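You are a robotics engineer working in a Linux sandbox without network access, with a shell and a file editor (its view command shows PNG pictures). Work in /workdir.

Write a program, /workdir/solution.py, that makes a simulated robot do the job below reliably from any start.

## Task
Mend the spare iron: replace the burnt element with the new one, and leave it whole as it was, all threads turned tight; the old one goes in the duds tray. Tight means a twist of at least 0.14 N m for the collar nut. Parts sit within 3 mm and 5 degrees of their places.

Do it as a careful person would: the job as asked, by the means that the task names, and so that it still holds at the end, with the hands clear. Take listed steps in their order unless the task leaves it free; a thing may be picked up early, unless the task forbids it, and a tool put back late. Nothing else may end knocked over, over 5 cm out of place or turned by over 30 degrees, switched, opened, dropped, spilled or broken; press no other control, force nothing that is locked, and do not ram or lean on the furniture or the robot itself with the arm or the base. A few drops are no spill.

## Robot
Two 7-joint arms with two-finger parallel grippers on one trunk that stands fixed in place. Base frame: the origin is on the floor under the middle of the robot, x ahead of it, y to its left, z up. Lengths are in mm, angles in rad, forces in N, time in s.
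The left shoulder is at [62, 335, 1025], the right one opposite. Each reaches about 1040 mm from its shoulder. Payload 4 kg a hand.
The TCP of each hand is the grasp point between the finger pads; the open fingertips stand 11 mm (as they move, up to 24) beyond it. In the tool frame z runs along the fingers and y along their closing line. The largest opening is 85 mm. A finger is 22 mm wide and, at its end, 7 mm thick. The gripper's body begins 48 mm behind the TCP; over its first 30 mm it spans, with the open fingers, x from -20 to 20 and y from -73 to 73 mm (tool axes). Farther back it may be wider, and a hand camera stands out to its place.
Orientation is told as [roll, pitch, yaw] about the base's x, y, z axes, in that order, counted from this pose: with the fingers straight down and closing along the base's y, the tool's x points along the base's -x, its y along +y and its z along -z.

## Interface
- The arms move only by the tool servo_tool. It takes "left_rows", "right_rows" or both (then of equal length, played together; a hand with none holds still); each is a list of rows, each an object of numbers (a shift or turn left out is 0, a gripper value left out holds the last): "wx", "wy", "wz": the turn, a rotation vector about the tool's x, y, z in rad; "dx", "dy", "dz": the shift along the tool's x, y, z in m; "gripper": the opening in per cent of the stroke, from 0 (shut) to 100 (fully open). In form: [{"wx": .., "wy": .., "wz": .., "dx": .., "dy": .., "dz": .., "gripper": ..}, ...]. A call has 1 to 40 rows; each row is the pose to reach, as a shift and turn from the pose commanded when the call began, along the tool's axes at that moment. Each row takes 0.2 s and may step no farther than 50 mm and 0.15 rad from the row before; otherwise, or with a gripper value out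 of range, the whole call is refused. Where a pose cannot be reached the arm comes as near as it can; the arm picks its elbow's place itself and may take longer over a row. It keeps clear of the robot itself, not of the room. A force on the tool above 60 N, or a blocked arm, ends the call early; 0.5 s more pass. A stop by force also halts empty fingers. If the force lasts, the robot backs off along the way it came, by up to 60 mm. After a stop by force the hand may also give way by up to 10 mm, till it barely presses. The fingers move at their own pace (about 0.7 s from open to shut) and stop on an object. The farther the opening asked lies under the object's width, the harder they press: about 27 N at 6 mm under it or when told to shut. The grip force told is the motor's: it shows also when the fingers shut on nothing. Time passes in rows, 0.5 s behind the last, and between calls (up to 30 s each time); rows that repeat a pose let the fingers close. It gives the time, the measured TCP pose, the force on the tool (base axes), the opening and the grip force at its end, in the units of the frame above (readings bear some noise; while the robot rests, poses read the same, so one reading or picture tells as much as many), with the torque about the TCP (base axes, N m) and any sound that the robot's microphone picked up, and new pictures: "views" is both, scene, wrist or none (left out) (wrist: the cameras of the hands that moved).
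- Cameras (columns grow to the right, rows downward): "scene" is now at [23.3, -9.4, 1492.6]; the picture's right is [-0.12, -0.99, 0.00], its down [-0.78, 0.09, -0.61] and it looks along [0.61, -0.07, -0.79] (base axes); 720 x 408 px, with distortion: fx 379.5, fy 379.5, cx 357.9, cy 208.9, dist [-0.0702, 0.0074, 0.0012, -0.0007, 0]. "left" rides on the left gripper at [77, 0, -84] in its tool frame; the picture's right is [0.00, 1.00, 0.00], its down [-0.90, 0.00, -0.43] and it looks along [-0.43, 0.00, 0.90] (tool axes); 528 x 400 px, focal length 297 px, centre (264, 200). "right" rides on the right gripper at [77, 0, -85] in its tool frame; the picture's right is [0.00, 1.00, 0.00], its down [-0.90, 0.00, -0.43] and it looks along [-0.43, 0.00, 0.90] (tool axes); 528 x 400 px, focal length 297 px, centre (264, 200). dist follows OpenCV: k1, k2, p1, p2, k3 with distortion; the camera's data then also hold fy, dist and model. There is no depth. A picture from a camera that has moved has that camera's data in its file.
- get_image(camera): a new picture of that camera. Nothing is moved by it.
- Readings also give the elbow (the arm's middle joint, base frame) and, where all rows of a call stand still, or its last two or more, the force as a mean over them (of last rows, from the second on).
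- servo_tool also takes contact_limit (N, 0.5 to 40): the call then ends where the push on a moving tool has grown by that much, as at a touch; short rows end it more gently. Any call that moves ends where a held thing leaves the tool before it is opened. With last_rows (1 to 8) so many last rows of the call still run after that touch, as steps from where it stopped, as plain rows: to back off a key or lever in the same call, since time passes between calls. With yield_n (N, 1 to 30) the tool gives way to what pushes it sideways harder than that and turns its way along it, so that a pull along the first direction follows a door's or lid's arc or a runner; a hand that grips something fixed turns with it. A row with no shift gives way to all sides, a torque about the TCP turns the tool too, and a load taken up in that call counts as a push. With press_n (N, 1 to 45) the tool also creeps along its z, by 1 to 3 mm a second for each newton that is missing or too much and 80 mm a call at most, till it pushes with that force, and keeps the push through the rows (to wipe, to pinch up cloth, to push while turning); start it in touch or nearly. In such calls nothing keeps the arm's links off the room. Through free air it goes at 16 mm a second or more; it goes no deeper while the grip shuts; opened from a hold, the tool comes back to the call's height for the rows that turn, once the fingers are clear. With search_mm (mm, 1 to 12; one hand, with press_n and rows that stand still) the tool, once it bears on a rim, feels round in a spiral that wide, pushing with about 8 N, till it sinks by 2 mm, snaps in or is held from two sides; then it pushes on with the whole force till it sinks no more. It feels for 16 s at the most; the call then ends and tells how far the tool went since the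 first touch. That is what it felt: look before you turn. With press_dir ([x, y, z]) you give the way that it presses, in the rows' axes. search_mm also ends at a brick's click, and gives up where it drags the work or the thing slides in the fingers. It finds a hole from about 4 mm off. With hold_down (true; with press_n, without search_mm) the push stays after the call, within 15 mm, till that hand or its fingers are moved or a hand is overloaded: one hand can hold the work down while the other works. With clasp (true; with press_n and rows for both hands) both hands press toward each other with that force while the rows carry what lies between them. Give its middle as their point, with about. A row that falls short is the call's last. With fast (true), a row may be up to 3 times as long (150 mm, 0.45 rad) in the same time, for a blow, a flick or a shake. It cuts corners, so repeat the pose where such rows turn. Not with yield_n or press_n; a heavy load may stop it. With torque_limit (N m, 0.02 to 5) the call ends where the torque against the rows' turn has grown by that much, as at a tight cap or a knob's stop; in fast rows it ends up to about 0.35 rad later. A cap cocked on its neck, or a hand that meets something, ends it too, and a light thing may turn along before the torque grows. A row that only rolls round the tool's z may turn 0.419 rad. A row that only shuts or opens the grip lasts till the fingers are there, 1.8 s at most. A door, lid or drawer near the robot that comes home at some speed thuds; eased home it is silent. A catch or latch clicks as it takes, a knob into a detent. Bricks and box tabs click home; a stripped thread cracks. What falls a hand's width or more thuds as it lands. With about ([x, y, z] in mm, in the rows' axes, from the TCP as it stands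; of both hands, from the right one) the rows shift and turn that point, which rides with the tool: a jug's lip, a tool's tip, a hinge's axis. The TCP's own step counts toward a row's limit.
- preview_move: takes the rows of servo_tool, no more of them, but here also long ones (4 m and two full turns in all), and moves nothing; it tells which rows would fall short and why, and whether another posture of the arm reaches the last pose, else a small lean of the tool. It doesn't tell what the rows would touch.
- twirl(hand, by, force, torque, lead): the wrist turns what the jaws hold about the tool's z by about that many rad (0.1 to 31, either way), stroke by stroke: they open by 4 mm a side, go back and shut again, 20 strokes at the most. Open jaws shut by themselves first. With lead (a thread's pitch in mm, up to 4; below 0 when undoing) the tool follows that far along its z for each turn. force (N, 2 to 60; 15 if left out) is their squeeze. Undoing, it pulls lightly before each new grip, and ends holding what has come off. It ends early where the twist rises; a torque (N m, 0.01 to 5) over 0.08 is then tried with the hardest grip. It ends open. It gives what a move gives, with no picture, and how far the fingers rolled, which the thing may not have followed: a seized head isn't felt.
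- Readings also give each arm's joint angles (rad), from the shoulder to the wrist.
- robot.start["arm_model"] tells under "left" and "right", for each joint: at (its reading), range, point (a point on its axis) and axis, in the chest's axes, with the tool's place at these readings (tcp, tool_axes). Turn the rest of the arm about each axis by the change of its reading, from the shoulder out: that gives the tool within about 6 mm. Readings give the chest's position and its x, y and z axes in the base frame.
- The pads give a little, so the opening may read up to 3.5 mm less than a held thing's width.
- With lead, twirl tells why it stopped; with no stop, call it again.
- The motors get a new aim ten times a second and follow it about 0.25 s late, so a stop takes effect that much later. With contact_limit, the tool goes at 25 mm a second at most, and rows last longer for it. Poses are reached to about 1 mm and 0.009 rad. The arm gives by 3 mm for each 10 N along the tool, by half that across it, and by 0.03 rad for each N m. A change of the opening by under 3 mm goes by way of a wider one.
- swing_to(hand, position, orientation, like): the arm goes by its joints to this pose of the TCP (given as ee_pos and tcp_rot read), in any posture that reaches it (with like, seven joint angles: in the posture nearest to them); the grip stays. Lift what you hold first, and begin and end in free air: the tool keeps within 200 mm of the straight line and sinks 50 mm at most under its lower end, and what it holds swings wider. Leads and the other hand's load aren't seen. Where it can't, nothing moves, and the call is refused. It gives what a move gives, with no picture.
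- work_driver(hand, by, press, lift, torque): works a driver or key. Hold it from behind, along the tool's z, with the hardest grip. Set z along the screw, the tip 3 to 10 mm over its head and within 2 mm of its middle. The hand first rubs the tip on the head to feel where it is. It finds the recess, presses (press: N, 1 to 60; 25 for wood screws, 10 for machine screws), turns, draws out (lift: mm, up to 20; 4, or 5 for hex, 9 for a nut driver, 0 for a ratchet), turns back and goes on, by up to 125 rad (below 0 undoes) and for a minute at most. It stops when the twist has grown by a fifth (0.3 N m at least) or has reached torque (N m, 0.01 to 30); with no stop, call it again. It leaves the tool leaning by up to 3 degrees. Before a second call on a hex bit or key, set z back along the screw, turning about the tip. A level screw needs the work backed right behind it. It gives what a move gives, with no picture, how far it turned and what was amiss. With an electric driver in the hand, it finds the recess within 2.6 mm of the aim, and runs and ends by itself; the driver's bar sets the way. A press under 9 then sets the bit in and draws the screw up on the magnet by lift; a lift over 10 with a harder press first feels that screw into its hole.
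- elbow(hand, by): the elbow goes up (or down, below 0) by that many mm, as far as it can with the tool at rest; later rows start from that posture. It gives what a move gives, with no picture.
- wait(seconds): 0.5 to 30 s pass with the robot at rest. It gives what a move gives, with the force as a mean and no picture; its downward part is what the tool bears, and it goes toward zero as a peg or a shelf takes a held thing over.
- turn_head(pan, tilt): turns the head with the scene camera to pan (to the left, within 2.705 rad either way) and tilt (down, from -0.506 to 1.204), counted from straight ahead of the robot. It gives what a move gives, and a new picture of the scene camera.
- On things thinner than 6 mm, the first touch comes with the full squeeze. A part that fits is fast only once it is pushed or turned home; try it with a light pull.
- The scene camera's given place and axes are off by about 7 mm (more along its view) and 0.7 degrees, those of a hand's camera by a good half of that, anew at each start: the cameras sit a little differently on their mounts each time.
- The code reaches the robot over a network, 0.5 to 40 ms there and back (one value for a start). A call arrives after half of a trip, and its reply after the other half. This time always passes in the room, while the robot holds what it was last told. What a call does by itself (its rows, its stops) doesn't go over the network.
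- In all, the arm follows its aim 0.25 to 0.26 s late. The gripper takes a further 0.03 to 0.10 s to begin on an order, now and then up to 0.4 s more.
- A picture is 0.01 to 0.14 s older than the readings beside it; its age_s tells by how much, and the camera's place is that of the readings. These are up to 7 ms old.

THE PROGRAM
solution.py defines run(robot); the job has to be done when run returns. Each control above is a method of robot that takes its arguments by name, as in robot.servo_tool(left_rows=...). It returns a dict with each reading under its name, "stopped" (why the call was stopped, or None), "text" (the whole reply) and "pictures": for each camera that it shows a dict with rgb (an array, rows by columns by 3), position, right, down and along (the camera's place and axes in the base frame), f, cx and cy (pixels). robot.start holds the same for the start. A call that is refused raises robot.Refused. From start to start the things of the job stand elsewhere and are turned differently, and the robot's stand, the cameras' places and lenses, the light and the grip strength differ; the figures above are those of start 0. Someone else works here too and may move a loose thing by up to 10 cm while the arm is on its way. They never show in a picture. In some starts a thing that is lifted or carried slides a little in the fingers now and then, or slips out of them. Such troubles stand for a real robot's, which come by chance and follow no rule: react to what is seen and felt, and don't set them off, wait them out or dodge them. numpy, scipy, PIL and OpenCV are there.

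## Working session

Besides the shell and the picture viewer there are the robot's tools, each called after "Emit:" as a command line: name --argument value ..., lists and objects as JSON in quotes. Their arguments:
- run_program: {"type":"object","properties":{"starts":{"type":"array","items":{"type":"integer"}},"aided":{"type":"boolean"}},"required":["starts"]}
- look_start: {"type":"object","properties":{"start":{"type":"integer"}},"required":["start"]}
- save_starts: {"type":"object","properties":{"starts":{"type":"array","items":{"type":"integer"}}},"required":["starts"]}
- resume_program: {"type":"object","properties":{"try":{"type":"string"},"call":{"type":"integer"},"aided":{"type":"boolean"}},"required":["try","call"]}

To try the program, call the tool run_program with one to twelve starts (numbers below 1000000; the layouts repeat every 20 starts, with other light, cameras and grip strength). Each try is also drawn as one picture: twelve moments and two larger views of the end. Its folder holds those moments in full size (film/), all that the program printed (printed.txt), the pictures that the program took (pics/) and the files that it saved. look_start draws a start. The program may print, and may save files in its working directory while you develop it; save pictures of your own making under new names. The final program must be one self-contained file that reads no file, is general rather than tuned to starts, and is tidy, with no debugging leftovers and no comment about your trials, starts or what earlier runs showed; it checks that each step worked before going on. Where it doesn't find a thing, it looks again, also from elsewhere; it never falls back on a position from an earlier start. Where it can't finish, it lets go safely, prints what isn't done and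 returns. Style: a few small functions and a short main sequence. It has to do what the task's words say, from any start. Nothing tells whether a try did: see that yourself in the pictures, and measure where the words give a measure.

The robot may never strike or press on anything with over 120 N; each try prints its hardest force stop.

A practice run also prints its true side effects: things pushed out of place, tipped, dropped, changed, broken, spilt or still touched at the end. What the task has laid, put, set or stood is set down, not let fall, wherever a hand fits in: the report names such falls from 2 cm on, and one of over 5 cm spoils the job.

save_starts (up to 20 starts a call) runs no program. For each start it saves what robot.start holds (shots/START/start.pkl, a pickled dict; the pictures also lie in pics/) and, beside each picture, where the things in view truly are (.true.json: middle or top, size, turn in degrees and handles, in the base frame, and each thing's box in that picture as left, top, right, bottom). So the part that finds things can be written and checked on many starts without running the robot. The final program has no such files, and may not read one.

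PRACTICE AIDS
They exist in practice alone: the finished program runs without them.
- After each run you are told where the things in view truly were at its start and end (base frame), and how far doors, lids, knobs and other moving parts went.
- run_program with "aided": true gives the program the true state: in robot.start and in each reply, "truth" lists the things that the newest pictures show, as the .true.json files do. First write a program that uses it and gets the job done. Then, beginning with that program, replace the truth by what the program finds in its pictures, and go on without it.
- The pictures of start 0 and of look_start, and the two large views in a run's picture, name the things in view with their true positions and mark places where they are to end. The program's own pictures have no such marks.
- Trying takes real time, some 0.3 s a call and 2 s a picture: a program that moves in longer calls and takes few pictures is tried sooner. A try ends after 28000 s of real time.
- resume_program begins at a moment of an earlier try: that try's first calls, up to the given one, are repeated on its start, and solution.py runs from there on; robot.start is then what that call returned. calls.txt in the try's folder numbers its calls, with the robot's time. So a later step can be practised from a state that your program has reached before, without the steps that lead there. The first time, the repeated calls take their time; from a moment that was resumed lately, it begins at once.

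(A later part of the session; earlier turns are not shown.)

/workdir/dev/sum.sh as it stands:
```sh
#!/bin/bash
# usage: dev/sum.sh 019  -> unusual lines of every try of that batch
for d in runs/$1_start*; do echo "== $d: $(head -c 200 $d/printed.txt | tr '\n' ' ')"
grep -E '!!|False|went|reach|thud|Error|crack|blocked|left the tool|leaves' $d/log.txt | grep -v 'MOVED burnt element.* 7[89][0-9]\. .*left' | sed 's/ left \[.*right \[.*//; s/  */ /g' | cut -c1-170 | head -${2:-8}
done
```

Emit:
run_program --starts '[87]' --aided true

```text
start 87: the program ran to its end; ended at 501 s after 283 calls; force stops 0; side effects: none; picture: runs/028_start87/film.png
truly, at the start (base frame, mm): hollow copper bit middle [500.0, -5.0, 964.0], turned -90.0 degrees; steel barrel middle [500.0, -5.0, 945.0], turned -90.0 degrees; new element middle [399.0, 121.0, 819.0], turned -76.0 degrees; collar nut middle [500.0, -5.0, 913.0], turned -90.0 degrees; duds top [492.0, -143.0, 784.0], turned -76.0 degrees; iron parts block middle [477.0, 140.0, 797.0], turned -76.0 degrees; spare iron stand middle [500.0, -5.0, 847.0], turned -90.0 degrees; duds tray middle [492.0, -143.0, 792.0], turned -76.0 degrees
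truly, at the end (base frame, mm): hollow copper bit middle [500.0, -5.0, 964.0], turned -91.0 degrees; steel barrel middle [499.0, -5.0, 945.0], turned -90.0 degrees; collar nut middle [500.0, -5.0, 913.0], turned -52.0 degrees; burnt element middle [504.0, -147.0, 790.0], turned 78.0 degrees; duds top [492.0, -143.0, 784.0], turned -76.0 degrees; scrap tray middle [655.0, -600.0, 791.0], turned -90.0 degrees; solid-core lead middle [680.0, -464.0, 782.0], turned 4.0 degrees; solid-core lead middle [680.0, -442.0, 782.0], turned -1.0 degrees; solid-core lead middle [680.0, -420.0, 782.0], turned -6.0 degrees; test key middle [775.0, -592.0, 816.0], slid to -0.0 (shut 0.0, open 2.0); flux brush middle [684.0, -364.0, 784.0], turned 3.0 degrees; parts scale tare button middle [636.0, -300.0, 799.0], slid to -0.0 (shut 0.0, open 2.0); left table drawer middle [553.0, -540.0, 671.0], slid to 0.0 (shut 0.0, open 320.0)
truly, parts that move: test key slides from 0 (shut) to 2 (open) mm: -0 at the start, -0 to -0 on the way, -0 at the end; parts scale tare button slides from 0 (shut) to 2 (open) mm: -0 at the start, -0 to -0 on the way, -0 at the end; left table drawer slides from 0 (shut) to 320 (open) mm: 0 at the start, 0 to 0 on the way, 0 at the end
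The iron is mended.
```

Emit:
run_program --starts '[71,72,73,74,75,76,77,78,79,80,83,86]' --aided true

```text
start 71: the program ran to its end; ended at 51 s after 28 calls; force stops 0; side effects: none; picture: runs/029_start71/film.png
truly, at the start (base frame, mm): hollow copper bit middle [550.0, 95.0, 964.0], turned -90.0 degrees; steel barrel middle [550.0, 95.0, 945.0], turned -90.0 degrees; new element middle [446.0, 263.0, 819.0], turned -97.0 degrees; collar nut middle [550.0, 95.0, 913.0], turned -90.0 degrees; duds top [499.0, -52.0, 784.0], turned -84.0 degrees; iron parts block middle [526.0, 253.0, 797.0], turned -97.0 degrees; duds tray middle [499.0, -52.0, 792.0], turned -84.0 degrees; spare iron stand middle [550.0, 95.0, 847.0], turned -90.0 degrees
truly, at the end (base frame, mm): hollow copper bit middle [550.0, 95.0, 964.0], turned -90.0 degrees; steel barrel middle [550.0, 95.0, 945.0], turned -90.0 degrees; new element middle [446.0, 263.0, 819.0], turned -97.0 degrees; collar nut middle [550.0, 95.0, 913.0], turned -90.0 degrees; duds top [499.0, -52.0, 784.0], turned -84.0 degrees; scrap tray middle [705.0, -500.0, 791.0], turned -90.0 degrees; iron parts block middle [526.0, 253.0, 797.0], turned -97.0 degrees
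truly, parts that move: parts scale tare button slides from 0 (shut) to 2 (open) mm: -0 at the start, -0 to -0 on the way, -0 at the end
Stopped: the left hand cannot get to [ 540.   72. 1041.]. Not done: find the iron, the parts block and the duds tray; undo the collar nut; take off the barrel with its nut; take off the bit; put the burnt element in the duds tray; fit the new element; put the bit back; press the bit home; put the barrel back; seat the barrel; tighten the collar nut.

start 72: the program ran to its end; ended at 534 s after 305 calls; force stops 0; side effects: none; picture: runs/029_start72/film.png
truly, at the start (base frame, mm): hollow copper bit middle [450.0, 95.0, 964.0], turned -90.0 degrees; steel barrel middle [450.0, 95.0, 945.0], turned -90.0 degrees; new element middle [359.0, 239.0, 819.0], turned -86.0 degrees; collar nut middle [450.0, 95.0, 913.0], turned -90.0 degrees; duds top [422.0, -68.0, 784.0], turned -101.0 degrees; duds tray middle [422.0, -68.0, 792.0], turned -101.0 degrees; iron parts block middle [439.0, 245.0, 797.0], turned -86.0 degrees; spare iron stand middle [450.0, 95.0, 847.0], turned -90.0 degrees; parts scale tare button middle [586.0, -200.0, 799.0], slid to -0.0 (shut 0.0, open 2.0)
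truly, at the end (base frame, mm): hollow copper bit middle [450.0, 95.0, 964.0], turned -91.0 degrees; steel barrel middle [450.0, 95.0, 945.0], turned -94.0 degrees; collar nut middle [450.0, 95.0, 913.0], turned -55.0 degrees; burnt element middle [435.0, -61.0, 790.0], turned 66.0 degrees; duds top [422.0, -67.0, 784.0], turned -101.0 degrees; scrap tray middle [605.0, -500.0, 791.0], turned -90.0 degrees; test key middle [725.0, -492.0, 816.0], slid to -0.0 (shut 0.0, open 2.0); solid-core lead middle [630.0, -364.0, 782.0], turned 4.0 degrees; solid-core lead middle [630.0, -342.0, 782.0], turned -1.0 degrees; plug tester middle [745.0, -455.0, 799.0], turned -90.0 degrees; solid-core lead middle [630.0, -320.0, 782.0], turned -6.0 degrees; iron parts block middle [440.0, 250.0, 797.0], turned -87.0 degrees; left table drawer middle [503.0, -440.0, 671.0], slid to 0.0 (shut 0.0, open 320.0)
truly, parts that move: parts scale tare button slides from 0 (shut) to 2 (open) mm: -0 at the start, -0 to -0 on the way, -0 at the end; test key slides from 0 (shut) to 2 (open) mm: -0 at the start, -0 to -0 on the way, -0 at the end; left table drawer slides from 0 (shut) to 320 (open) mm: 0 at the start, 0 to 0 on the way, 0 at the end
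The iron is mended.

start 73: the program ran to its end; ended at 503 s after 284 calls; force stops 0; side effects: none; picture: runs/029_start73/film.png
truly, at the start (base frame, mm): hollow copper bit middle [500.0, -5.0, 964.0], turned -90.0 degrees; steel barrel middle [500.0, -5.0, 945.0], turned -90.0 degrees; new element middle [421.0, 125.0, 819.0], turned -86.0 degrees; collar nut middle [500.0, -5.0, 913.0], turned -90.0 degrees; duds top [479.0, -167.0, 784.0], turned -83.0 degrees; iron parts block middle [501.0, 131.0, 797.0], turned -86.0 degrees; spare iron stand middle [500.0, -5.0, 847.0], turned -90.0 degrees; duds tray middle [479.0, -167.0, 792.0], turned -83.0 degrees
truly, at the end (base frame, mm): steel barrel middle [500.0, -5.0, 945.0], turned -90.0 degrees; collar nut middle [500.0, -5.0, 913.0], turned -52.0 degrees; burnt element middle [485.0, -167.0, 790.0], turned 70.0 degrees; duds top [479.0, -167.0, 784.0], turned -83.0 degrees; scrap tray middle [655.0, -600.0, 791.0], turned -90.0 degrees; solid-core lead middle [680.0, -464.0, 782.0], turned 4.0 degrees; solid-core lead middle [680.0, -442.0, 782.0], turned -1.0 degrees; solid-core lead middle [680.0, -420.0, 782.0], turned -6.0 degrees; test key middle [775.0, -592.0, 816.0], slid to -0.0 (shut 0.0, open 2.0); flux brush middle [684.0, -364.0, 784.0], turned 3.0 degrees; parts scale tare button middle [636.0, -300.0, 799.0], slid to -0.0 (shut 0.0, open 2.0); left table drawer middle [553.0, -540.0, 671.0], slid to 0.0 (shut 0.0, open 320.0)
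truly, parts that move: test key slides from 0 (shut) to 2 (open) mm: -0 at the start, -0 to -0 on the way, -0 at the end; parts scale tare button slides from 0 (shut) to 2 (open) mm: -0 at the start, -0 to -0 on the way, -0 at the end; left table drawer slides from 0 (shut) to 320 (open) mm: 0 at the start, 0 to 0 on the way, 0 at the end
The iron is mended.

start 74: the program ran to its end; ended at 504 s after 291 calls; force stops 0; side effects: none; picture: runs/029_start74/film.png
truly, at the start (base frame, mm): hollow copper bit middle [400.0, -55.0, 964.0], turned -90.0 degrees; steel barrel middle [400.0, -55.0, 945.0], turned -90.0 degrees; new element middle [298.0, 116.0, 819.0], turned -94.0 degrees; collar nut middle [400.0, -55.0, 913.0], turned -90.0 degrees; duds top [393.0, -236.0, 784.0], turned -88.0 degrees; iron parts block middle [378.0, 110.0, 797.0], turned -94.0 degrees; spare iron stand middle [400.0, -55.0, 847.0], turned -90.0 degrees; duds tray middle [393.0, -236.0, 792.0], turned -88.0 degrees
truly, at the end (base frame, mm): hollow copper bit middle [400.0, -55.0, 964.0], turned -90.0 degrees; steel barrel middle [400.0, -55.0, 945.0], turned -87.0 degrees; collar nut middle [400.0, -55.0, 913.0], turned -49.0 degrees; burnt element middle [402.0, -238.0, 790.0], turned 62.0 degrees; duds top [393.0, -236.0, 784.0], turned -88.0 degrees; scrap tray middle [555.0, -650.0, 791.0], turned -90.0 degrees; solid-core lead middle [580.0, -514.0, 782.0], turned 4.0 degrees; solid-core lead middle [580.0, -492.0, 782.0], turned -1.0 degrees; solid-core lead middle [580.0, -470.0, 782.0], turned -6.0 degrees; flux brush middle [584.0, -414.0, 784.0], turned 3.0 degrees; test key middle [675.0, -642.0, 816.0], slid to -0.0 (shut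 0.0, open 2.0); parts scale tare button middle [536.0, -350.0, 799.0], slid to -0.0 (shut 0.0, open 2.0); plug tester middle [695.0, -605.0, 799.0], turned -90.0 degrees; left table drawer middle [453.0, -590.0, 671.0], slid to 0.0 (shut 0.0, open 320.0); parts scale middle [622.0, -295.0, 789.0], turned -90.0 degrees
truly, parts that move: test key slides from 0 (shut) to 2 (open) mm: -0 at the start, -0 to -0 on the way, -0 at the end; parts scale tare button slides from 0 (shut) to 2 (open) mm: -0 at the start, -0 to -0 on the way, -0 at the end; left table drawer slides from 0 (shut) to 320 (open) mm: 0 at the start, 0 to 0 on the way, 0 at the end
The iron is mended.

start 75: the program ran to its end; ended at 496 s after 289 calls; force stops 0; side effects: none; picture: runs/029_start75/film.png
truly, at the start (base frame, mm): hollow copper bit middle [550.0, -5.0, 964.0], turned -90.0 degrees; steel barrel middle [550.0, -5.0, 945.0], turned -90.0 degrees; new element middle [475.0, 108.0, 819.0], turned -90.0 degrees; collar nut middle [550.0, -5.0, 913.0], turned -90.0 degrees; duds top [560.0, -149.0, 784.0], turned -99.0 degrees; duds tray middle [560.0, -149.0, 792.0], turned -99.0 degrees; spare iron stand middle [550.0, -5.0, 847.0], turned -90.0 degrees
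truly, at the end (base frame, mm): hollow copper bit middle [550.0, -5.0, 964.0], turned -83.0 degrees; steel barrel middle [550.0, -5.0, 945.0], turned -84.0 degrees; collar nut middle [550.0, -5.0, 913.0], turned -47.0 degrees; burnt element middle [565.0, -153.0, 790.0], turned 71.0 degrees; duds top [560.0, -149.0, 784.0], turned -99.0 degrees; scrap tray middle [705.0, -600.0, 791.0], turned -90.0 degrees
truly, parts that move: parts scale tare button slides from 0 (shut) to 2 (open) mm: -0 at the start, -0 to -0 on the way, -0 at the end; left table drawer slides from 0 (shut) to 320 (open) mm: 0 at the start, 0 to 0 on the way, 0 at the end
The iron is mended.

start 76: the program ran to its end; ended at 496 s after 284 calls; force stops 0; side effects: none; picture: runs/029_start76/film.png
truly, at the start (base frame, mm): hollow copper bit middle [400.0, -55.0, 964.0], turned -90.0 degrees; steel barrel middle [400.0, -55.0, 945.0], turned -90.0 degrees; new element middle [300.0, 79.0, 819.0], turned -102.0 degrees; collar nut middle [400.0, -55.0, 913.0], turned -90.0 degrees; duds top [361.0, -220.0, 784.0], turned -89.0 degrees; iron parts block middle [379.0, 62.0, 797.0], turned -102.0 degrees; spare iron stand middle [400.0, -55.0, 847.0], turned -90.0 degrees; duds tray middle [361.0, -220.0, 792.0], turned -89.0 degrees; bench rag middle [673.0, -16.0, 783.0], its own corners [[507.0, 153.0, 784.0], [505.0, -170.0, 783.0], [828.0, -179.0, 784.0], [830.0, 145.0, 783.0]], 100% lying open
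truly, at the end (base frame, mm): hollow copper bit middle [400.0, -55.0, 964.0], turned -88.0 degrees; steel barrel middle [400.0, -55.0, 945.0], turned -89.0 degrees; collar nut middle [400.0, -55.0, 913.0], turned -45.0 degrees; burnt element middle [364.0, -223.0, 790.0], turned 62.0 degrees; duds top [361.0, -220.0, 784.0], turned -89.0 degrees; scrap tray middle [555.0, -650.0, 791.0], turned -90.0 degrees; solid-core lead middle [580.0, -514.0, 782.0], turned 4.0 degrees; solid-core lead middle [580.0, -492.0, 782.0], turned -1.0 degrees; solid-core lead middle [580.0, -470.0, 782.0], turned -6.0 degrees; test key middle [675.0, -642.0, 816.0], slid to -0.0 (shut 0.0, open 2.0); flux brush middle [584.0, -414.0, 784.0], turned 3.0 degrees; parts scale tare button middle [536.0, -350.0, 799.0], slid to -0.0 (shut 0.0, open 2.0); plug tester middle [695.0, -605.0, 799.0], turned -90.0 degrees; left table drawer middle [453.0, -590.0, 671.0], slid to 0.0 (shut 0.0, open 320.0); parts scale middle [622.0, -295.0, 789.0], turned -90.0 degrees
truly, parts that move: test key slides from 0 (shut) to 2 (open) mm: -0 at the start, -0 to -0 on the way, -0 at the end; parts scale tare button slides from 0 (shut) to 2 (open) mm: -0 at the start, -0 to -0 on the way, -0 at the end; left table drawer slides from 0 (shut) to 320 (open) mm: 0 at the start, 0 to 0 on the way, 0 at the end
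The iron is mended.

start 77: the program ran to its end; ended at 523 s after 300 calls; force stops 0; side effects: none; picture: runs/029_start77/film.png
truly, at the start (base frame, mm): hollow copper bit middle [400.0, 95.0, 964.0], turned -90.0 degrees; steel barrel middle [400.0, 95.0, 945.0], turned -90.0 degrees; new element middle [325.0, 191.0, 819.0], turned -88.0 degrees; collar nut middle [400.0, 95.0, 913.0], turned -90.0 degrees; duds top [365.0, -41.0, 784.0], turned -111.0 degrees; duds tray middle [365.0, -41.0, 792.0], turned -111.0 degrees; spare iron stand middle [400.0, 95.0, 847.0], turned -90.0 degrees; parts scale tare button middle [536.0, -200.0, 799.0], slid to -0.0 (shut 0.0, open 2.0); iron parts block middle [405.0, 193.0, 797.0], turned -88.0 degrees
truly, at the end (base frame, mm): hollow copper bit middle [398.0, 96.0, 964.0], turned -90.0 degrees; steel barrel middle [399.0, 97.0, 945.0], turned -92.0 degrees; new element middle [398.0, 96.0, 937.0], turned -91.0 degrees; collar nut middle [398.0, 96.0, 913.0], turned -54.0 degrees; burnt element middle [371.0, -40.0, 790.0], turned 60.0 degrees; duds top [365.0, -41.0, 784.0], turned -111.0 degrees; scrap tray middle [555.0, -500.0, 791.0], turned -90.0 degrees; test key middle [675.0, -492.0, 816.0], slid to -0.0 (shut 0.0, open 2.0); solid-core lead middle [580.0, -364.0, 782.0], turned 4.0 degrees; plug tester middle [695.0, -455.0, 799.0], turned -90.0 degrees; solid-core lead middle [580.0, -342.0, 782.0], turned -1.0 degrees; solid-core lead middle [580.0, -320.0, 782.0], turned -6.0 degrees; left table drawer middle [453.0, -440.0, 671.0], slid to 0.0 (shut 0.0, open 320.0)
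truly, parts that move: parts scale tare button slides from 0 (shut) to 2 (open) mm: -0 at the start, -0 to -0 on the way, -0 at the end; test key slides from 0 (shut) to 2 (open) mm: -0 at the start, -0 to -0 on the way, -0 at the end; left table drawer slides from 0 (shut) to 320 (open) mm: 0 at the start, 0 to 0 on the way, 0 at the end
The iron is mended.

start 78: the program ran to its end; ended at 502 s after 290 calls; force stops 0; side effects: none; picture: runs/029_start78/film.png
truly, at the start (base frame, mm): hollow copper bit middle [350.0, -5.0, 964.0], turned -90.0 degrees; steel barrel middle [350.0, -5.0, 945.0], turned -90.0 degrees; new element middle [275.0, 99.0, 819.0], turned -78.0 degrees; collar nut middle [350.0, -5.0, 913.0], turned -90.0 degrees; duds top [321.0, -172.0, 784.0], turned -120.0 degrees; parts scale tare button middle [486.0, -300.0, 799.0], slid to -0.0 (shut 0.0, open 2.0); duds tray middle [321.0, -172.0, 792.0], turned -120.0 degrees; iron parts block middle [354.0, 116.0, 797.0], turned -78.0 degrees; parts scale middle [572.0, -245.0, 789.0], turned -90.0 degrees; spare iron stand middle [350.0, -5.0, 847.0], turned -90.0 degrees; flux brush middle [534.0, -364.0, 784.0], turned 3.0 degrees; solid-core lead middle [530.0, -420.0, 782.0], turned -6.0 degrees; solid-core lead middle [530.0, -442.0, 782.0], turned -1.0 degrees
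truly, at the end (base frame, mm): hollow copper bit middle [349.0, -5.0, 964.0], turned -90.0 degrees; steel barrel middle [350.0, -5.0, 945.0], turned -92.0 degrees; collar nut middle [350.0, -5.0, 913.0], turned -47.0 degrees; burnt element middle [328.0, -172.0, 790.0], turned 51.0 degrees; duds top [321.0, -172.0, 784.0], turned -120.0 degrees; scrap tray middle [505.0, -600.0, 791.0], turned -90.0 degrees; test key middle [625.0, -592.0, 816.0], slid to -0.0 (shut 0.0, open 2.0); solid-core lead middle [530.0, -464.0, 782.0], turned 4.0 degrees; solid-core lead middle [530.0, -442.0, 782.0], turned -1.0 degrees; solid-core lead middle [530.0, -420.0, 782.0], turned -6.0 degrees; plug tester middle [645.0, -555.0, 799.0], turned -90.0 degrees; flux brush middle [534.0, -364.0, 784.0], turned 3.0 degrees; parts scale tare button middle [486.0, -300.0, 799.0], slid to -0.0 (shut 0.0, open 2.0); left table drawer middle [403.0, -540.0, 671.0], slid to 0.0 (shut 0.0, open 320.0)
truly, parts that move: parts scale tare button slides from 0 (shut) to 2 (open) mm: -0 at the start, -0 to -0 on the way, -0 at the end; test key slides from 0 (shut) to 2 (open) mm: -0 at the start, -0 to -0 on the way, -0 at the end; left table drawer slides from 0 (shut) to 320 (open) mm: 0 at the start, 0 to 0 on the way, 0 at the end
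The iron is mended.

start 79: the program ran to its end; ended at 512 s after 297 calls; force stops 0; side effects: none; picture: runs/029_start79/film.png
truly, at the start (base frame, mm): hollow copper bit middle [450.0, -5.0, 964.0], turned -90.0 degrees; steel barrel middle [450.0, -5.0, 945.0], turned -90.0 degrees; new element middle [373.0, 97.0, 819.0], turned -79.0 degrees; collar nut middle [450.0, -5.0, 913.0], turned -90.0 degrees; duds top [431.0, -164.0, 784.0], turned -60.0 degrees; iron parts block middle [452.0, 112.0, 797.0], turned -79.0 degrees; duds tray middle [431.0, -164.0, 792.0], turned -60.0 degrees; spare iron stand middle [450.0, -5.0, 847.0], turned -90.0 degrees
truly, at the end (base frame, mm): hollow copper bit middle [450.0, -5.0, 964.0], turned -92.0 degrees; steel barrel middle [449.0, -5.0, 945.0], turned -94.0 degrees; new element middle [450.0, -5.0, 937.0], turned -79.0 degrees; collar nut middle [450.0, -5.0, 913.0], turned -48.0 degrees; burnt element middle [435.0, -157.0, 790.0], turned 101.0 degrees; duds top [431.0, -164.0, 784.0], turned -60.0 degrees; scrap tray middle [605.0, -600.0, 791.0], turned -90.0 degrees; solid-core lead middle [630.0, -464.0, 782.0], turned 4.0 degrees; solid-core lead middle [630.0, -442.0, 782.0], turned -1.0 degrees; solid-core lead middle [630.0, -420.0, 782.0], turned -6.0 degrees; test key middle [725.0, -592.0, 816.0], slid to -0.0 (shut 0.0, open 2.0); flux brush middle [634.0, -364.0, 784.0], turned 3.0 degrees; parts scale tare button middle [586.0, -300.0, 799.0], slid to -0.0 (shut 0.0, open 2.0); plug tester middle [745.0, -555.0, 799.0], turned -90.0 degrees; left table drawer middle [503.0, -540.0, 671.0], slid to 0.0 (shut 0.0, open 320.0)
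truly, parts that move: test key slides from 0 (shut) to 2 (open) mm: -0 at the start, -0 to -0 on the way, -0 at the end; parts scale tare button slides from 0 (shut) to 2 (open) mm: -0 at the start, -0 to -0 on the way, -0 at the end; left table drawer slides from 0 (shut) to 320 (open) mm: 0 at the start, 0 to 0 on the way, 0 at the end
The iron is mended.

start 80: the program ran to its end; ended at 501 s after 286 calls; force stops 0; side effects: none; picture: runs/029_start80/film.png
truly, at the start (base frame, mm): hollow copper bit middle [550.0, -5.0, 964.0], turned -90.0 degrees; steel barrel middle [550.0, -5.0, 945.0], turned -90.0 degrees; new element middle [444.0, 117.0, 819.0], turned -91.0 degrees; collar nut middle [550.0, -5.0, 913.0], turned -90.0 degrees; duds top [513.0, -166.0, 784.0], turned -68.0 degrees; duds tray middle [513.0, -166.0, 792.0], turned -68.0 degrees; iron parts block middle [524.0, 116.0, 797.0], turned -91.0 degrees; spare iron stand middle [550.0, -5.0, 847.0], turned -90.0 degrees; parts scale tare button middle [686.0, -300.0, 799.0], slid to -0.0 (shut 0.0, open 2.0)
truly, at the end (base frame, mm): steel barrel middle [550.0, -5.0, 945.0], turned -90.0 degrees; collar nut middle [550.0, -5.0, 913.0], turned -61.0 degrees; burnt element middle [514.0, -162.0, 790.0], turned 81.0 degrees; duds top [513.0, -166.0, 784.0], turned -68.0 degrees; scrap tray middle [705.0, -600.0, 791.0], turned -90.0 degrees; solid-core lead middle [730.0, -464.0, 782.0], turned 4.0 degrees; solid-core lead middle [730.0, -420.0, 782.0], turned -6.0 degrees
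truly, parts that move: parts scale tare button slides from 0 (shut) to 2 (open) mm: -0 at the start, -0 to -0 on the way, -0 at the end; left table drawer slides from 0 (shut) to 320 (open) mm: 0 at the start, 0 to 0 on the way, 0 at the end
The iron is mended.

start 83: the program ran to its end; ended at 523 s after 305 calls; force stops 0; side effects: none; picture: runs/029_start83/film.png
truly, at the start (base frame, mm): hollow copper bit middle [400.0, -105.0, 964.0], turned -90.0 degrees; steel barrel middle [400.0, -105.0, 945.0], turned -90.0 degrees; new element middle [300.0, 40.0, 819.0], turned -81.0 degrees; collar nut middle [400.0, -105.0, 913.0], turned -90.0 degrees; duds top [408.0, -260.0, 784.0], turned -77.0 degrees; iron parts block middle [379.0, 53.0, 797.0], turned -81.0 degrees; spare iron stand middle [400.0, -105.0, 847.0], turned -90.0 degrees; bench rag middle [673.0, -66.0, 783.0], its own corners [[507.0, 103.0, 784.0], [505.0, -220.0, 783.0], [828.0, -229.0, 784.0], [830.0, 95.0, 783.0]], 100% lying open; duds tray middle [408.0, -260.0, 792.0], turned -77.0 degrees; parts scale tare button middle [536.0, -400.0, 799.0], slid to -0.0 (shut 0.0, open 2.0)
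truly, at the end (base frame, mm): hollow copper bit middle [400.0, -105.0, 964.0], turned -92.0 degrees; steel barrel middle [399.0, -105.0, 945.0], turned -95.0 degrees; collar nut middle [400.0, -105.0, 913.0], turned -71.0 degrees; burnt element middle [422.0, -263.0, 790.0], turned 92.0 degrees; duds top [408.0, -260.0, 784.0], turned -77.0 degrees; solid-core lead middle [580.0, -564.0, 782.0], turned 4.0 degrees; solid-core lead middle [580.0, -542.0, 782.0], turned -1.0 degrees; solid-core lead middle [580.0, -520.0, 782.0], turned -6.0 degrees; parts scale tare button middle [536.0, -400.0, 799.0], slid to -0.0 (shut 0.0, open 2.0); flux brush middle [584.0, -464.0, 784.0], turned 3.0 degrees; scrap tray middle [555.0, -700.0, 791.0], turned -90.0 degrees; test key middle [675.0, -692.0, 816.0], slid to -0.0 (shut 0.0, open 2.0); plug tester middle [695.0, -655.0, 799.0], turned -90.0 degrees; parts scale middle [622.0, -345.0, 789.0], turned -90.0 degrees; duds tray middle [408.0, -260.0, 792.0], turned -77.0 degrees; left table drawer middle [452.0, -640.0, 671.0], slid to 0.0 (shut 0.0, open 320.0)
truly, parts that move: parts scale tare button slides from 0 (shut) to 2 (open) mm: -0 at the start, -0 to -0 on the way, -0 at the end; test key slides from 0 (shut) to 2 (open) mm: -0 at the start, -0 to -0 on the way, -0 at the end; left table drawer slides from 0 (shut) to 320 (open) mm: 0 at the start, 0 to 0 on the way, 0 at the end
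Trying again: the barrel slipped out of the fingers.
The iron is mended.

start 86: the program ran to its end; ended at 500 s after 287 calls; force stops 0; side effects: none; picture: runs/029_start86/film.png
truly, at the start (base frame, mm): hollow copper bit middle [450.0, -105.0, 964.0], turned -90.0 degrees; steel barrel middle [450.0, -105.0, 945.0], turned -90.0 degrees; new element middle [375.0, 10.0, 819.0], turned -85.0 degrees; collar nut middle [450.0, -105.0, 913.0], turned -90.0 degrees; duds top [440.0, -259.0, 784.0], turned -70.0 degrees; iron parts block middle [455.0, 16.0, 797.0], turned -85.0 degrees; spare iron stand middle [450.0, -105.0, 847.0], turned -90.0 degrees; duds tray middle [440.0, -259.0, 792.0], turned -70.0 degrees
truly, at the end (base frame, mm): hollow copper bit middle [450.0, -104.0, 964.0], turned -100.0 degrees; steel barrel middle [450.0, -105.0, 945.0], turned -90.0 degrees; collar nut middle [450.0, -105.0, 913.0], turned -46.0 degrees; burnt element middle [452.0, -252.0, 790.0], turned 83.0 degrees; duds top [440.0, -259.0, 784.0], turned -70.0 degrees; solid-core lead middle [630.0, -564.0, 782.0], turned 4.0 degrees; solid-core lead middle [630.0, -542.0, 782.0], turned -1.0 degrees; parts scale tare button middle [586.0, -400.0, 799.0], slid to -0.0 (shut 0.0, open 2.0); solid-core lead middle [630.0, -520.0, 782.0], turned -6.0 degrees; flux brush middle [634.0, -464.0, 784.0], turned 3.0 degrees; scrap tray middle [605.0, -700.0, 791.0], turned -90.0 degrees; test key middle [725.0, -692.0, 816.0], slid to -0.0 (shut 0.0, open 2.0); plug tester middle [745.0, -655.0, 799.0], turned -90.0 degrees; duds tray middle [440.0, -259.0, 792.0], turned -70.0 degrees; parts scale middle [672.0, -345.0, 789.0], turned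 -90.0 degrees; left table drawer middle [502.0, -640.0, 671.0], slid to 0.0 (shut 0.0, open 320.0)
truly, parts that move: parts scale tare button slides from 0 (shut) to 2 (open) mm: -0 at the start, -0 to -0 on the way, -0 at the end; test key slides from 0 (shut) to 2 (open) mm: -0 at the start, -0 to -0 on the way, -0 at the end; left table drawer slides from 0 (shut) to 320 (open) mm: 0 at the start, 0 to 0 on the way, 0 at the end
The iron is mended.
```

```bash
cd /workdir; dev/sum.sh 029 10; grep -h JOINTS runs/029*/log.txt | cut -d' ' -f3- | cut -c1-120; echo; cut -c1-330 runs/029_start71/log.txt
```

```text
== runs/029_start71: Stopped: the left hand cannot get to [ 540.   72. 1041.]. Not done: find the iron, the parts block and the duds tray; undo the collar nut; take off the barrel with its nut; take off the bit; put the b
[20] t=28.5 l [ 537.3 85.9 1035.7] w 85.0 0.0 left hand out of reach, approached as far as the arm can: row 9 (row 9: joint 1 at its end (1 is at the shoulder); short by 
[21] t=29.4 l [ 537.2 87. 1037. ] w 85.0 0.0 left hand out of reach, approached as far as the arm can: row 2 (row 2: joint 1 at its end (1 is at the shoulder); short by 4
[22] !! SWING clock: 38.6
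[23] t=43.2 l [ 534.1 112.5 1045.8] w 85.0 0.1 left hand out of reach, approached as far as the arm can: row 18 (row 18: joint 1 at its end (1 is at the shoulder); short 
[25] t=45.0 l [ 534.3 116. 1072.5] w 85.0 0.1 left hand out of reach, approached as far as the arm can: row 2 (row 2: joint 1 at its end (1 is at the shoulder); short by 
== runs/029_start72: The iron is mended. 
[181] t=321.2 l [449.1 94.7 956. ] w 6.4 30.5 went: [-1.2, 0.1, -8.6] | heard: snap | sank
== runs/029_start73: The iron is mended. 
== runs/029_start74: The iron is mended. 
== runs/029_start75: The iron is mended. 
== runs/029_start76: The iron is mended. 
== runs/029_start77: The iron is mended. 
[128] t=229.5 l [364.1 191.3 831.3] w 11.8 42.8 went: [-0.1, 0.4, -17.9] | sank
== runs/029_start78: The iron is mended. 
== runs/029_start79: The iron is mended. 
== runs/029_start80: The iron is mended. 
== runs/029_start83: Trying again: the barrel slipped out of the fingers. The iron is mended. 
[227] !! IN HAND steel barrel [ 1.13 0.28 28.6 0. ] -> [-0.68 1.34 55.81 9. ] w 3.7 at [377.2 46.9 883.8]
[228] t=376.1 l [375.5 49.4 886.4] w 0.0 27.5 r2 the held thing left the tool
[228] !! MOVED steel barrel [377. 45. 828. 9.] -> [376. 50. 827. 0.]
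== runs/029_start86: The iron is mended. 
[202] !! IN HAND hollow copper bit [ 0.5 -0.16 -2.7 0. ] -> [ 0.41 -0.07 -0.3 0. ] w 11.6 at [ 451.6 -105.1 1007.7]
left [ 1.86 -1.13  1.18  0.98  0.47  0.95 -1.95] [ 3.07 -0.48  2.01  1.83  1.27  2.05  2.35]
right [-0.14  0.36  0.61  1.29 -0.21  1.55  2.07] [-0.14  0.36  0.61  1.29 -0.21  1.55  2.07]
left [-1.22 -0.87 -1.58  1.24 -0.89  0.38 -1.96] [3.   1.05 2.09 2.24 0.79 1.81 2.51]
right [-0.14  0.35  0.04  1.27 -0.92  1.14 -0.67] [ 1.1   0.89  0.72  1.6  -0.2   1.62  2.11]
left [-0.71  0.09 -0.75  0.91 -0.7   0.46 -1.32] [1.56 1.12 1.46 1.94 0.09 1.74 2.55]
right [-0.14  0.36  0.13  1.15 -0.98  1.15 -0.08] [ 0.77  0.94  0.62  1.62 -0.19  1.7   2.09]
left [-0.93  0.15 -1.02  1.08 -0.69  0.46 -1.5 ] [1.68 0.88 0.91 2.22 0.22 1.62 2.46]
right [-0.6   0.08 -0.1   1.27 -1.05  1.   -0.28] [0.52 0.73 0.93 1.96 0.04 1.58 2.37]
left [-0.39  0.07 -0.35  0.58 -0.69  0.6  -1.25] [1.4  1.09 1.33 1.74 0.   1.83 2.57]
right [-0.69  0.34 -0.61  0.73 -0.48  0.93 -0.51] [0.37 1.07 0.05 1.46 0.08 1.83 1.86]
left [-1.02  0.18 -1.04  1.07 -0.49  0.44 -1.54] [1.68 0.89 0.91 2.14 0.29 1.6  2.51]
right [-0.4   0.02 -0.1   1.29 -0.98  0.98 -0.33] [0.32 0.68 0.67 1.98 0.02 1.56 2.3 ]
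left [-1.21 -0.09 -1.69  1.24 -0.61  0.28 -2.31] [1.34 1.21 0.9  2.27 0.83 1.83 2.61]
right [-0.14  0.25  0.03  1.29 -0.93  1.09 -1.  ] [ 1.25  0.78  0.76  1.73 -0.14  1.56  2.12]
left [-1.22  0.05 -1.6   1.25 -0.48  0.42 -2.06] [1.46 1.11 0.56 2.23 0.81 1.82 2.74]
right [-3.06 -0.97 -1.95  1.25 -0.98  0.73 -0.2 ] [-0.42  0.72 -0.92  2.02  0.37  1.68  2.36]
left [-1.07  0.09 -1.06  1.07 -0.66  0.42 -1.52] [1.54 0.89 0.92 2.01 0.35 1.72 2.56]
right [-0.19  0.22  0.09  1.29 -0.98  1.04  0.14] [ 0.73  0.84  0.59  1.75 -0.06  1.57  2.17]
left [-0.52  0.3  -0.55  0.66 -0.64  0.56 -1.43] [1.39 1.05 1.26 1.85 0.19 1.83 2.54]
right [-0.87  0.35 -0.82  0.97 -0.27  0.88 -0.09] [ 0.26  0.99 -0.21  1.48  0.2   1.74  1.82]
left [-0.9   0.28 -0.99  0.78 -0.66  0.51 -1.49] [1.66 0.93 0.92 2.06 0.24 1.76 2.59]
right [-0.12 -0.8   0.63  1.28 -0.49  0.7   0.1 ] [2.25 0.87 1.92 2.06 0.52 1.63 2.07]
left [-1.23  0.35 -1.52  0.69 -0.34  0.61 -1.89] [1.61 1.17 1.11 1.78 0.74 1.77 2.47]
right [ 0.11  0.46  0.98  1.3  -1.2   1.28  0.72] [ 1.24  1.08  1.63  1.94 -0.4   1.71  2.48]

[1] look_round iron's stand -> None [530.    98.    -1.57]
[2] look_round parts block -> None [530.    98.    -1.57] [497.   251.    -0.12]
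[3] look_round duds tray -> None [530.    98.    -1.57] [497.   251.    -0.12] [473.   -49.     0.13]
[20] t=28.5 l [ 537.3   85.9 1035.7] w 85.0 0.0 left hand out of reach, approached as far as the arm can: row 9 (row 9: joint 1 at its end (1 is at the shoulder); short by 4.0 mm and 0.07 rad)
[21] t=29.4 l [ 537.2   87.  1037. ] w 85.0 0.0 left hand out of reach, approached as far as the arm can: row 2 (row 2: joint 1 at its end (1 is at the shoulder); short by 4.0 mm and 0.105 rad)
[22] !! SWING clock: 38.6
left_ee_pos: [450.1, 560.6, 1100.1]
left_tcp_rot: [-0.004, 0.0, 1.797]
left_contact_forc
[23] t=43.2 l [ 534.1  112.5 1045.8] w 85.0 0.1 left hand out of reach, approached as far as the arm can: row 18 (row 18: joint 1 at its end (1 is at the shoulder); short by 15.0 mm and 0.052 rad)
[25] t=45.0 l [ 534.3  116.  1072.5] w 85.0 0.1 left hand out of reach, approached as far as the arm can: row 2 (row 2: joint 1 at its end (1 is at the shoulder); short by 8.0 mm and 0.0 rad)
[28] JOINTS left [ 1.86 -1.13  1.18  0.98  0.47  0.95 -1.95] [ 3.07 -0.48  2.01  1.83  1.27  2.05  2.35]
[28] JOINTS right [-0.14  0.36  0.61  1.29 -0.21  1.55  2.07] [-0.14  0.36  0.61  1.29 -0.21  1.55  2.07]
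```

```bash
cd /workdir && python - <<'E'
import pickle, numpy as np
np.set_printoptions(suppress=True, precision=2, linewidth=200)
for n in range(40):
    S=pickle.load(open(f'shots/{n}/start.pkl','rb'))
    l,r=np.array(S['left_joint angles']),np.array(S['right_joint angles'])
    if n<3 or min(l[1],r[1])<-0.12 or max(abs(l[0]),abs(r[0]))>1.2: print(n, np.round(S['left_ee_pos']), l, '|', np.round(S['right_ee_pos']), r, np.round(S['chest position']))
E
grep -v '   fit' runs/029_start83/log.txt | cut -c1-200 | sed -n '44,62p'; echo; grep -v '   fit' runs/029_start77/log.txt | cut -c1-200 | sed -n '4,80p' | grep -E 't=|measure|held'
```

```text
0 [ 339.  163. 1184.] [ 0.41  0.04 -0.13  1.38  0.01  1.72  2.6 ] | [ 344. -152. 1212.] [ 0.55  0.07 -0.01  1.25  0.    1.82  2.59] [   0.    0. 1025.]
1 [ 420.  186. 1118.] [-0.33  0.3  -0.98  1.41  0.25  1.56  2.51] | [ 350. -138. 1155.] [ 0.14  0.11 -0.51  1.41  0.05  1.64  2.5 ] [  -0.    0. 1025.]
2 [ 344.  153. 1162.] [ 0.21  0.07 -0.37  1.42  0.02  1.66  2.56] | [ 346. -148. 1165.] [ 0.16  0.08 -0.45  1.4   0.04  1.67  2.54] [  -0.    0. 1025.]
6 [ 455.   64. 1096.] [ 0.37  0.42 -0.37  1.19  0.15  1.56  2.43] | [ 368. -275. 1196.] [ 1.83 -0.21  1.36  1.4   0.21  1.78  2.72] [  -0.   -0. 1025.]
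10 [ 372.   53. 1183.] [ 0.64  0.27 -0.12  1.11  0.03  1.77  2.39] | [ 412. -355. 1125.] [ 2.   -0.62  1.29  1.54  0.6   1.76  2.5 ] [  -0.    0. 1025.]
23 [ 371.   64. 1153.] [ 0.67  0.23 -0.04  1.25  0.01  1.66  2.43] | [ 311. -212. 1210.] [ 1.61 -0.18  0.95  1.42  0.15  1.82  2.5 ] [  -0.   -0. 1025.]
26 [ 542.   30. 1131.] [ 0.52  0.69 -0.13  0.59  0.08  1.86  2.55] | [ 416. -350. 1130.] [ 2.03 -0.61  1.3   1.51  0.6   1.77  2.5 ] [  -0.    0. 1025.]
30 [ 374.   39. 1223.] [ 0.32  0.41 -0.83  0.88  0.33  1.96  2.16] | [ 366. -278. 1183.] [ 1.99 -0.42  1.22  1.45  0.41  1.82  2.45] [   0.   -0. 1025.]
32 [ 387.  249. 1130.] [ 2.21 -0.54  1.29  1.56  0.52  1.72  2.26] | [ 364.  -95. 1141.] [ 0.65  0.17 -0.    1.37  0.    1.61  2.49] [  -0.   -0. 1025.]
36 [ 446.  114. 1096.] [ 0.19  0.35 -0.48  1.31  0.16  1.52  2.49] | [ 380. -259. 1140.] [ 2.01 -0.33  1.4   1.55  0.32  1.64  2.54] [   0.    0. 1025.]
[213] insert -> True snap
[219] approach parts block -> [375.99  48.92 909.7    3.31   0.  ]
[226]    held steel barrel [ 1.13  0.28 28.6   0.  ]
[227] !! IN HAND steel barrel [ 1.13  0.28 28.6   0.  ] -> [-0.68  1.34 55.81  9.  ] w 3.7 at [377.2  46.9 883.8]
[228] t=376.1 l [375.5  49.4 886.4] w 0.0 27.5 r2 the held thing left the tool
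[228] !! MOVED steel barrel [377.  45. 828.   9.] -> [376.  50. 827.   0.] left [375.5  49.4 886.4] right [ 450.5 -558.3 1102.6]
[234] approach parts block -> [376.11  49.21 909.7    3.31   0.  ]
[241]    held steel barrel [ 0.72 -0.35 14.8   0.  ]
[242] take barrel -> True 17.1 22.9
[256] t=411.4 l [ 400.2 -105.1  959.8] w 17.1 33.7 r3 touch
[257] t=413.4 l [ 399.1 -104.9  959.6] w 17.1 34.5 r7 touch
[259] insert -> True snap
[264] t=423.8 l [ 400.2 -104.9 1000.2] w 13.3 0.1 r5 touch
[265] seat_barrel -> None
[294] t=506.1 l [399.9 -97.8 925.3] w 31.2 20.0 r17 the torque grew by the amount asked
[295]    twist [0.   0.02 0.48] [-1.1 -0.4  2.2]
[296]    twist [-0.03 -0.04  0.39] [-1.1 -0.4  3.1]
[297]    twist [ 0.01 -0.02  0.34] [-0.8  2.2  1.8]
[298]    twist [-0.02 -0.07  0.32] [-0.8 -0.1 -0.2]

[30] t=44.0 l [400.9  94.6 953.1] w 50.0 0.2 r12 touch
[32] measure_iron -> True [400.23  95.01   0.  ] 780.0 [-2.43  0.32  0.61  0.2   0.2   0.17]
[79] t=163.6 l [399.8  94.7 972.9] w 17.7 42.9 heard: pop
[79]    held steel barrel [-0.69 -0.33 13.91  0.  ]
[90] t=180.0 l [404.2 196.5 852.8] w 17.7 43.1 r6 touch
[98] t=188.1 l [404.3 192.  840.6] w 17.7 43.6 r3 touch
[99] t=189.4 l [404.4 193.1 840.8] w 17.7 42.6 r4 touch
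[110]    held hollow copper bit [-1.21  0.36 -2.1   0.  ]
[121] t=220.9 l [364.5 194.2 849.2] w 11.8 43.5 r6 touch
[127] t=225.9 l [363.  191.2 849.2] w 11.8 43.2 r3 touch
[128] t=229.5 l [364.1 191.3 831.3] w 11.8 42.8 went: [-0.1, 0.4, -17.9] | sank
[129] t=230.5 l [364.2 191.  831.3] w 11.8 42.9 r2 touch
[130] t=231.8 l [364.1 191.1 831.3] w 11.8 42.7 r4 touch
[140] t=251.7 r [403.8  86.7 958.3] w 6.4 41.8 heard: snap
[141] t=253.2 r [403.1  87.2 974.2] w 6.4 41.8 heard: pop
[146]    held burnt element [-8.64 -0.46 21.43  0.  ]
[154] t=275.0 r [379.5 -43.8 815.7] w 6.4 42.1 r12 (right hand): touch
[174]    held new element [ 0.31 -0.53 18.9   0.  ]
[184] t=320.0 l [399.6  95.1 955.5] w 6.4 41.3 heard: snap | r2 touch
[185] t=321.9 l [399.5  95.1 955.5] w 6.4 41.0 r7 touch
[201]    held hollow copper bit [-0.32  0.49 -1.7   0.  ]
[210] t=354.6 l [400.4  94.4 985.9] w 12.0 42.7 heard: pop
[213] t=359.2 l [400.1  94.9 962.3] w 12.0 42.7 heard: snap | r4 touch
[214] t=361.0 l [399.9  94.9 962.3] w 12.0 42.7 r6 touch
[229]    held steel barrel [ 0.62  0.37 15.    0.  ]
[244] t=397.0 l [400.   95.2 960.7] w 17.6 41.8 r3 touch
[245] t=398.9 l [400.2  95.1 960.8] w 17.6 42.4 r7 touch
[251] t=407.7 l [ 400.4   95.  1000.3] w 12.6 0.4 heard: pop | r8 touch
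[257] t=416.8 l [401.   94.6 952.6] w 50.4 0.0 r11 touch
[258] t=418.9 l [400.9  94.6 952.6] w 50.4 0.1 heard: snap
[288] t=506.4 l [396.4 100.6 922.8] w 31.2 24.4 r16 the torque grew by the amount asked
```

```bash
cd /workdir && cat > dev/drift.py <<'E'
import pickle, glob, sys, numpy as np
np.set_printoptions(suppress=True, precision=1, linewidth=200)
for d in sorted(sum([glob.glob(f'runs/{b}_start*') for b in sys.argv[1:]], [])):
    tr={}
    for f in sorted(glob.glob(d+'/p[0-9]*.pkl')):
        T=pickle.load(open(f,'rb'))['truth'] or []
        for t in T:
            if t['name'] in ('spare iron stand','iron parts block','duds tray') and 'centre' in t:
                tr.setdefault(t['name'],[]).append((int(f.split('/p')[-1][:3]),np.r_[t['centre'][:2], t.get('turn', t.get('yaw', 0))]))
    out=''
    for n,l in tr.items():
        last=l[0][1]
        for c,p in l:
            if np.abs(p-last).max()>1.05 or (n.startswith('spare') and np.abs(p-last).max()>0.5): out+=f' {n.split()[-1]}@{c}:{p-last}'; last=p
    if out: print(d[5:], out)
E
python - <<'E'
import pickle
T=pickle.load(open(sorted(__import__('glob').glob('/workdir/runs/029_start77/p*_left.pkl'))[0],'rb'))['truth']
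print([t for t in T if 'stand' in t['name']])
E
python dev/drift.py 019 026 027 028 029
```

```text
[{'name': 'spare iron stand', 'centre': [400.0, 95.0, 847.0], 'size': [110.0, 110.0, 134.0], 'yaw': -90.0, 'tilt': 0, 'foot_top_z': [780.0, 914.0]}]
019_start43  block@126:[-2.  0.  0.] block@192:[2. 0. 0.]
019_start56  block@208:[ 0.  2. -1.]
019_start59  block@128:[ 0. -2.  0.]
027_start67  block@142:[-2.  1.  0.]
027_start69  block@139:[-2.  0.  0.]
027_start70  block@213:[-3. -1.  0.]
028_start87  block@139:[-2.  0.  0.]
029_start72  block@111:[0. 2. 1.] block@231:[ 0.  2. -2.]
029_start76  block@181:[-2.  0.  0.]
029_start77  block@145:[-2. -1.  0.]
029_start80  block@210:[0. 2. 0.]
029_start83  block@111:[ 0. -2.  0.] block@142:[-2. -1.  0.]
029_start86  block@139:[ 2. -1.  0.]
```

```bash
cd /workdir && tail -3 runs/029_start77/calls.txt; cat > solution.py <<'E'
def run(robot):
    r = robot.get_image(camera='scene')
    for t in r['truth']:
        if any(k in t['name'] for k in ('iron', 'nut', 'element')): print(t)
E
```

```text
298 520.8 s servo_tool
299 521.7 s servo_tool
300 522.9 s servo_tool
```

Emit:
resume_program --try "029_start77" --call 300 --aided true

```text
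start 77: the program ran to its end; ended at 523 s after 1 calls; force stops 0; side effects: none; picture: runs/030_start77/film.png
truly, at the start (base frame, mm): hollow copper bit middle [400.0, 95.0, 964.0], turned -90.0 degrees; steel barrel middle [400.0, 95.0, 945.0], turned -90.0 degrees; new element middle [325.0, 191.0, 819.0], turned -88.0 degrees; collar nut middle [400.0, 95.0, 913.0], turned -90.0 degrees; duds top [365.0, -41.0, 784.0], turned -111.0 degrees; duds tray middle [365.0, -41.0, 792.0], turned -111.0 degrees; spare iron stand middle [400.0, 95.0, 847.0], turned -90.0 degrees; parts scale tare button middle [536.0, -200.0, 799.0], slid to -0.0 (shut 0.0, open 2.0); iron parts block middle [405.0, 193.0, 797.0], turned -88.0 degrees
truly, at the end (base frame, mm): hollow copper bit middle [398.0, 96.0, 964.0], turned -90.0 degrees; steel barrel middle [399.0, 97.0, 945.0], turned -92.0 degrees; new element middle [398.0, 96.0, 937.0], turned -91.0 degrees; collar nut middle [398.0, 96.0, 913.0], turned -54.0 degrees; burnt element middle [371.0, -40.0, 790.0], turned 60.0 degrees; duds top [365.0, -41.0, 784.0], turned -111.0 degrees; scrap tray middle [555.0, -500.0, 791.0], turned -90.0 degrees; test key middle [675.0, -492.0, 816.0], slid to -0.0 (shut 0.0, open 2.0); solid-core lead middle [580.0, -364.0, 782.0], turned 4.0 degrees; plug tester middle [695.0, -455.0, 799.0], turned -90.0 degrees; solid-core lead middle [580.0, -342.0, 782.0], turned -1.0 degrees; solid-core lead middle [580.0, -320.0, 782.0], turned -6.0 degrees; left table drawer middle [453.0, -440.0, 671.0], slid to 0.0 (shut 0.0, open 320.0)
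truly, parts that move: parts scale tare button slides from 0 (shut) to 2 (open) mm: -0 at the start, -0 to -0 on the way, -0 at the end; test key slides from 0 (shut) to 2 (open) mm: -0 at the start, -0 to -0 on the way, -0 at the end; left table drawer slides from 0 (shut) to 320 (open) mm: 0 at the start, 0 to 0 on the way, 0 at the end
{'name': 'new element', 'centre': [398.0, 96.0, 937.0], 'size': [14.0, 14.0, 66.0], 'yaw': -91.0, 'tilt': 0, 'foot_top_z': [904.0, 970.0]}
{'name': 'collar nut', 'centre': [398.0, 96.0, 913.0], 'size': [32.0, 32.0, 18.0], 'yaw': -54.0, 'tilt': 0, 'foot_top_z': [904.0, 922.0]}
{'name': 'burnt element', 'centre': [371.0, -40.0, 790.0], 'size': [14.0, 14.0, 66.0], 'yaw': 60.0, 'tilt': 95, 'foot_top_z': [778.0, 802.0]}
```

```bash
cd /workdir && cat dev/main.py dev/dbg.py > solution.py
python - <<'E'
import pickle,glob
for f in sorted(glob.glob('/workdir/runs/029_start77/p*_left.pkl')):
    D=pickle.load(open(f,'rb')); print(f[-13:], [round(x) for x in D['P']['position']], [t['centre'] for t in D['truth'] if 'stand' in t['name']])
E
```

```text
p007_left.pkl [444, 38, 1164] [[400.0, 95.0, 847.0]]
p010_left.pkl [472, 41, 1164] [[400.0, 95.0, 847.0]]
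p013_left.pkl [381, 21, 1134] [[400.0, 95.0, 847.0]]
p016_left.pkl [406, 94, 1151] [[400.0, 95.0, 847.0]]
p019_left.pkl [406, 93, 1112] [[400.0, 95.0, 847.0]]
p022_left.pkl [406, 94, 1150] [[400.0, 95.0, 847.0]]
p025_left.pkl [469, 51, 1135] [[400.0, 95.0, 847.0]]
p035_left.pkl [463, 184, 1162] [[400.0, 95.0, 847.0]]
p038_left.pkl [482, 194, 1162] [[400.0, 95.0, 847.0]]
p083_left.pkl [482, 196, 1163] [[400.0, 95.0, 847.0]]
p086_left.pkl [480, 194, 992] [[400.0, 95.0, 847.0]]
p114_left.pkl [481, 194, 1163] [[400.0, 95.0, 847.0]]
p117_left.pkl [439, 193, 994] [[400.0, 95.0, 847.0]]
p163_left.pkl [481, 196, 1165] [[400.0, 95.0, 847.0]]
p166_left.pkl [399, 191, 994] [[400.0, 95.0, 847.0]]
p190_left.pkl [480, 195, 1165] [[400.0, 95.0, 847.0]]
p193_left.pkl [440, 192, 997] [[400.0, 95.0, 847.0]]
p219_left.pkl [479, 193, 1165] [[400.0, 95.0, 847.0]]
p222_left.pkl [479, 194, 995] [[400.0, 95.0, 847.0]]
```

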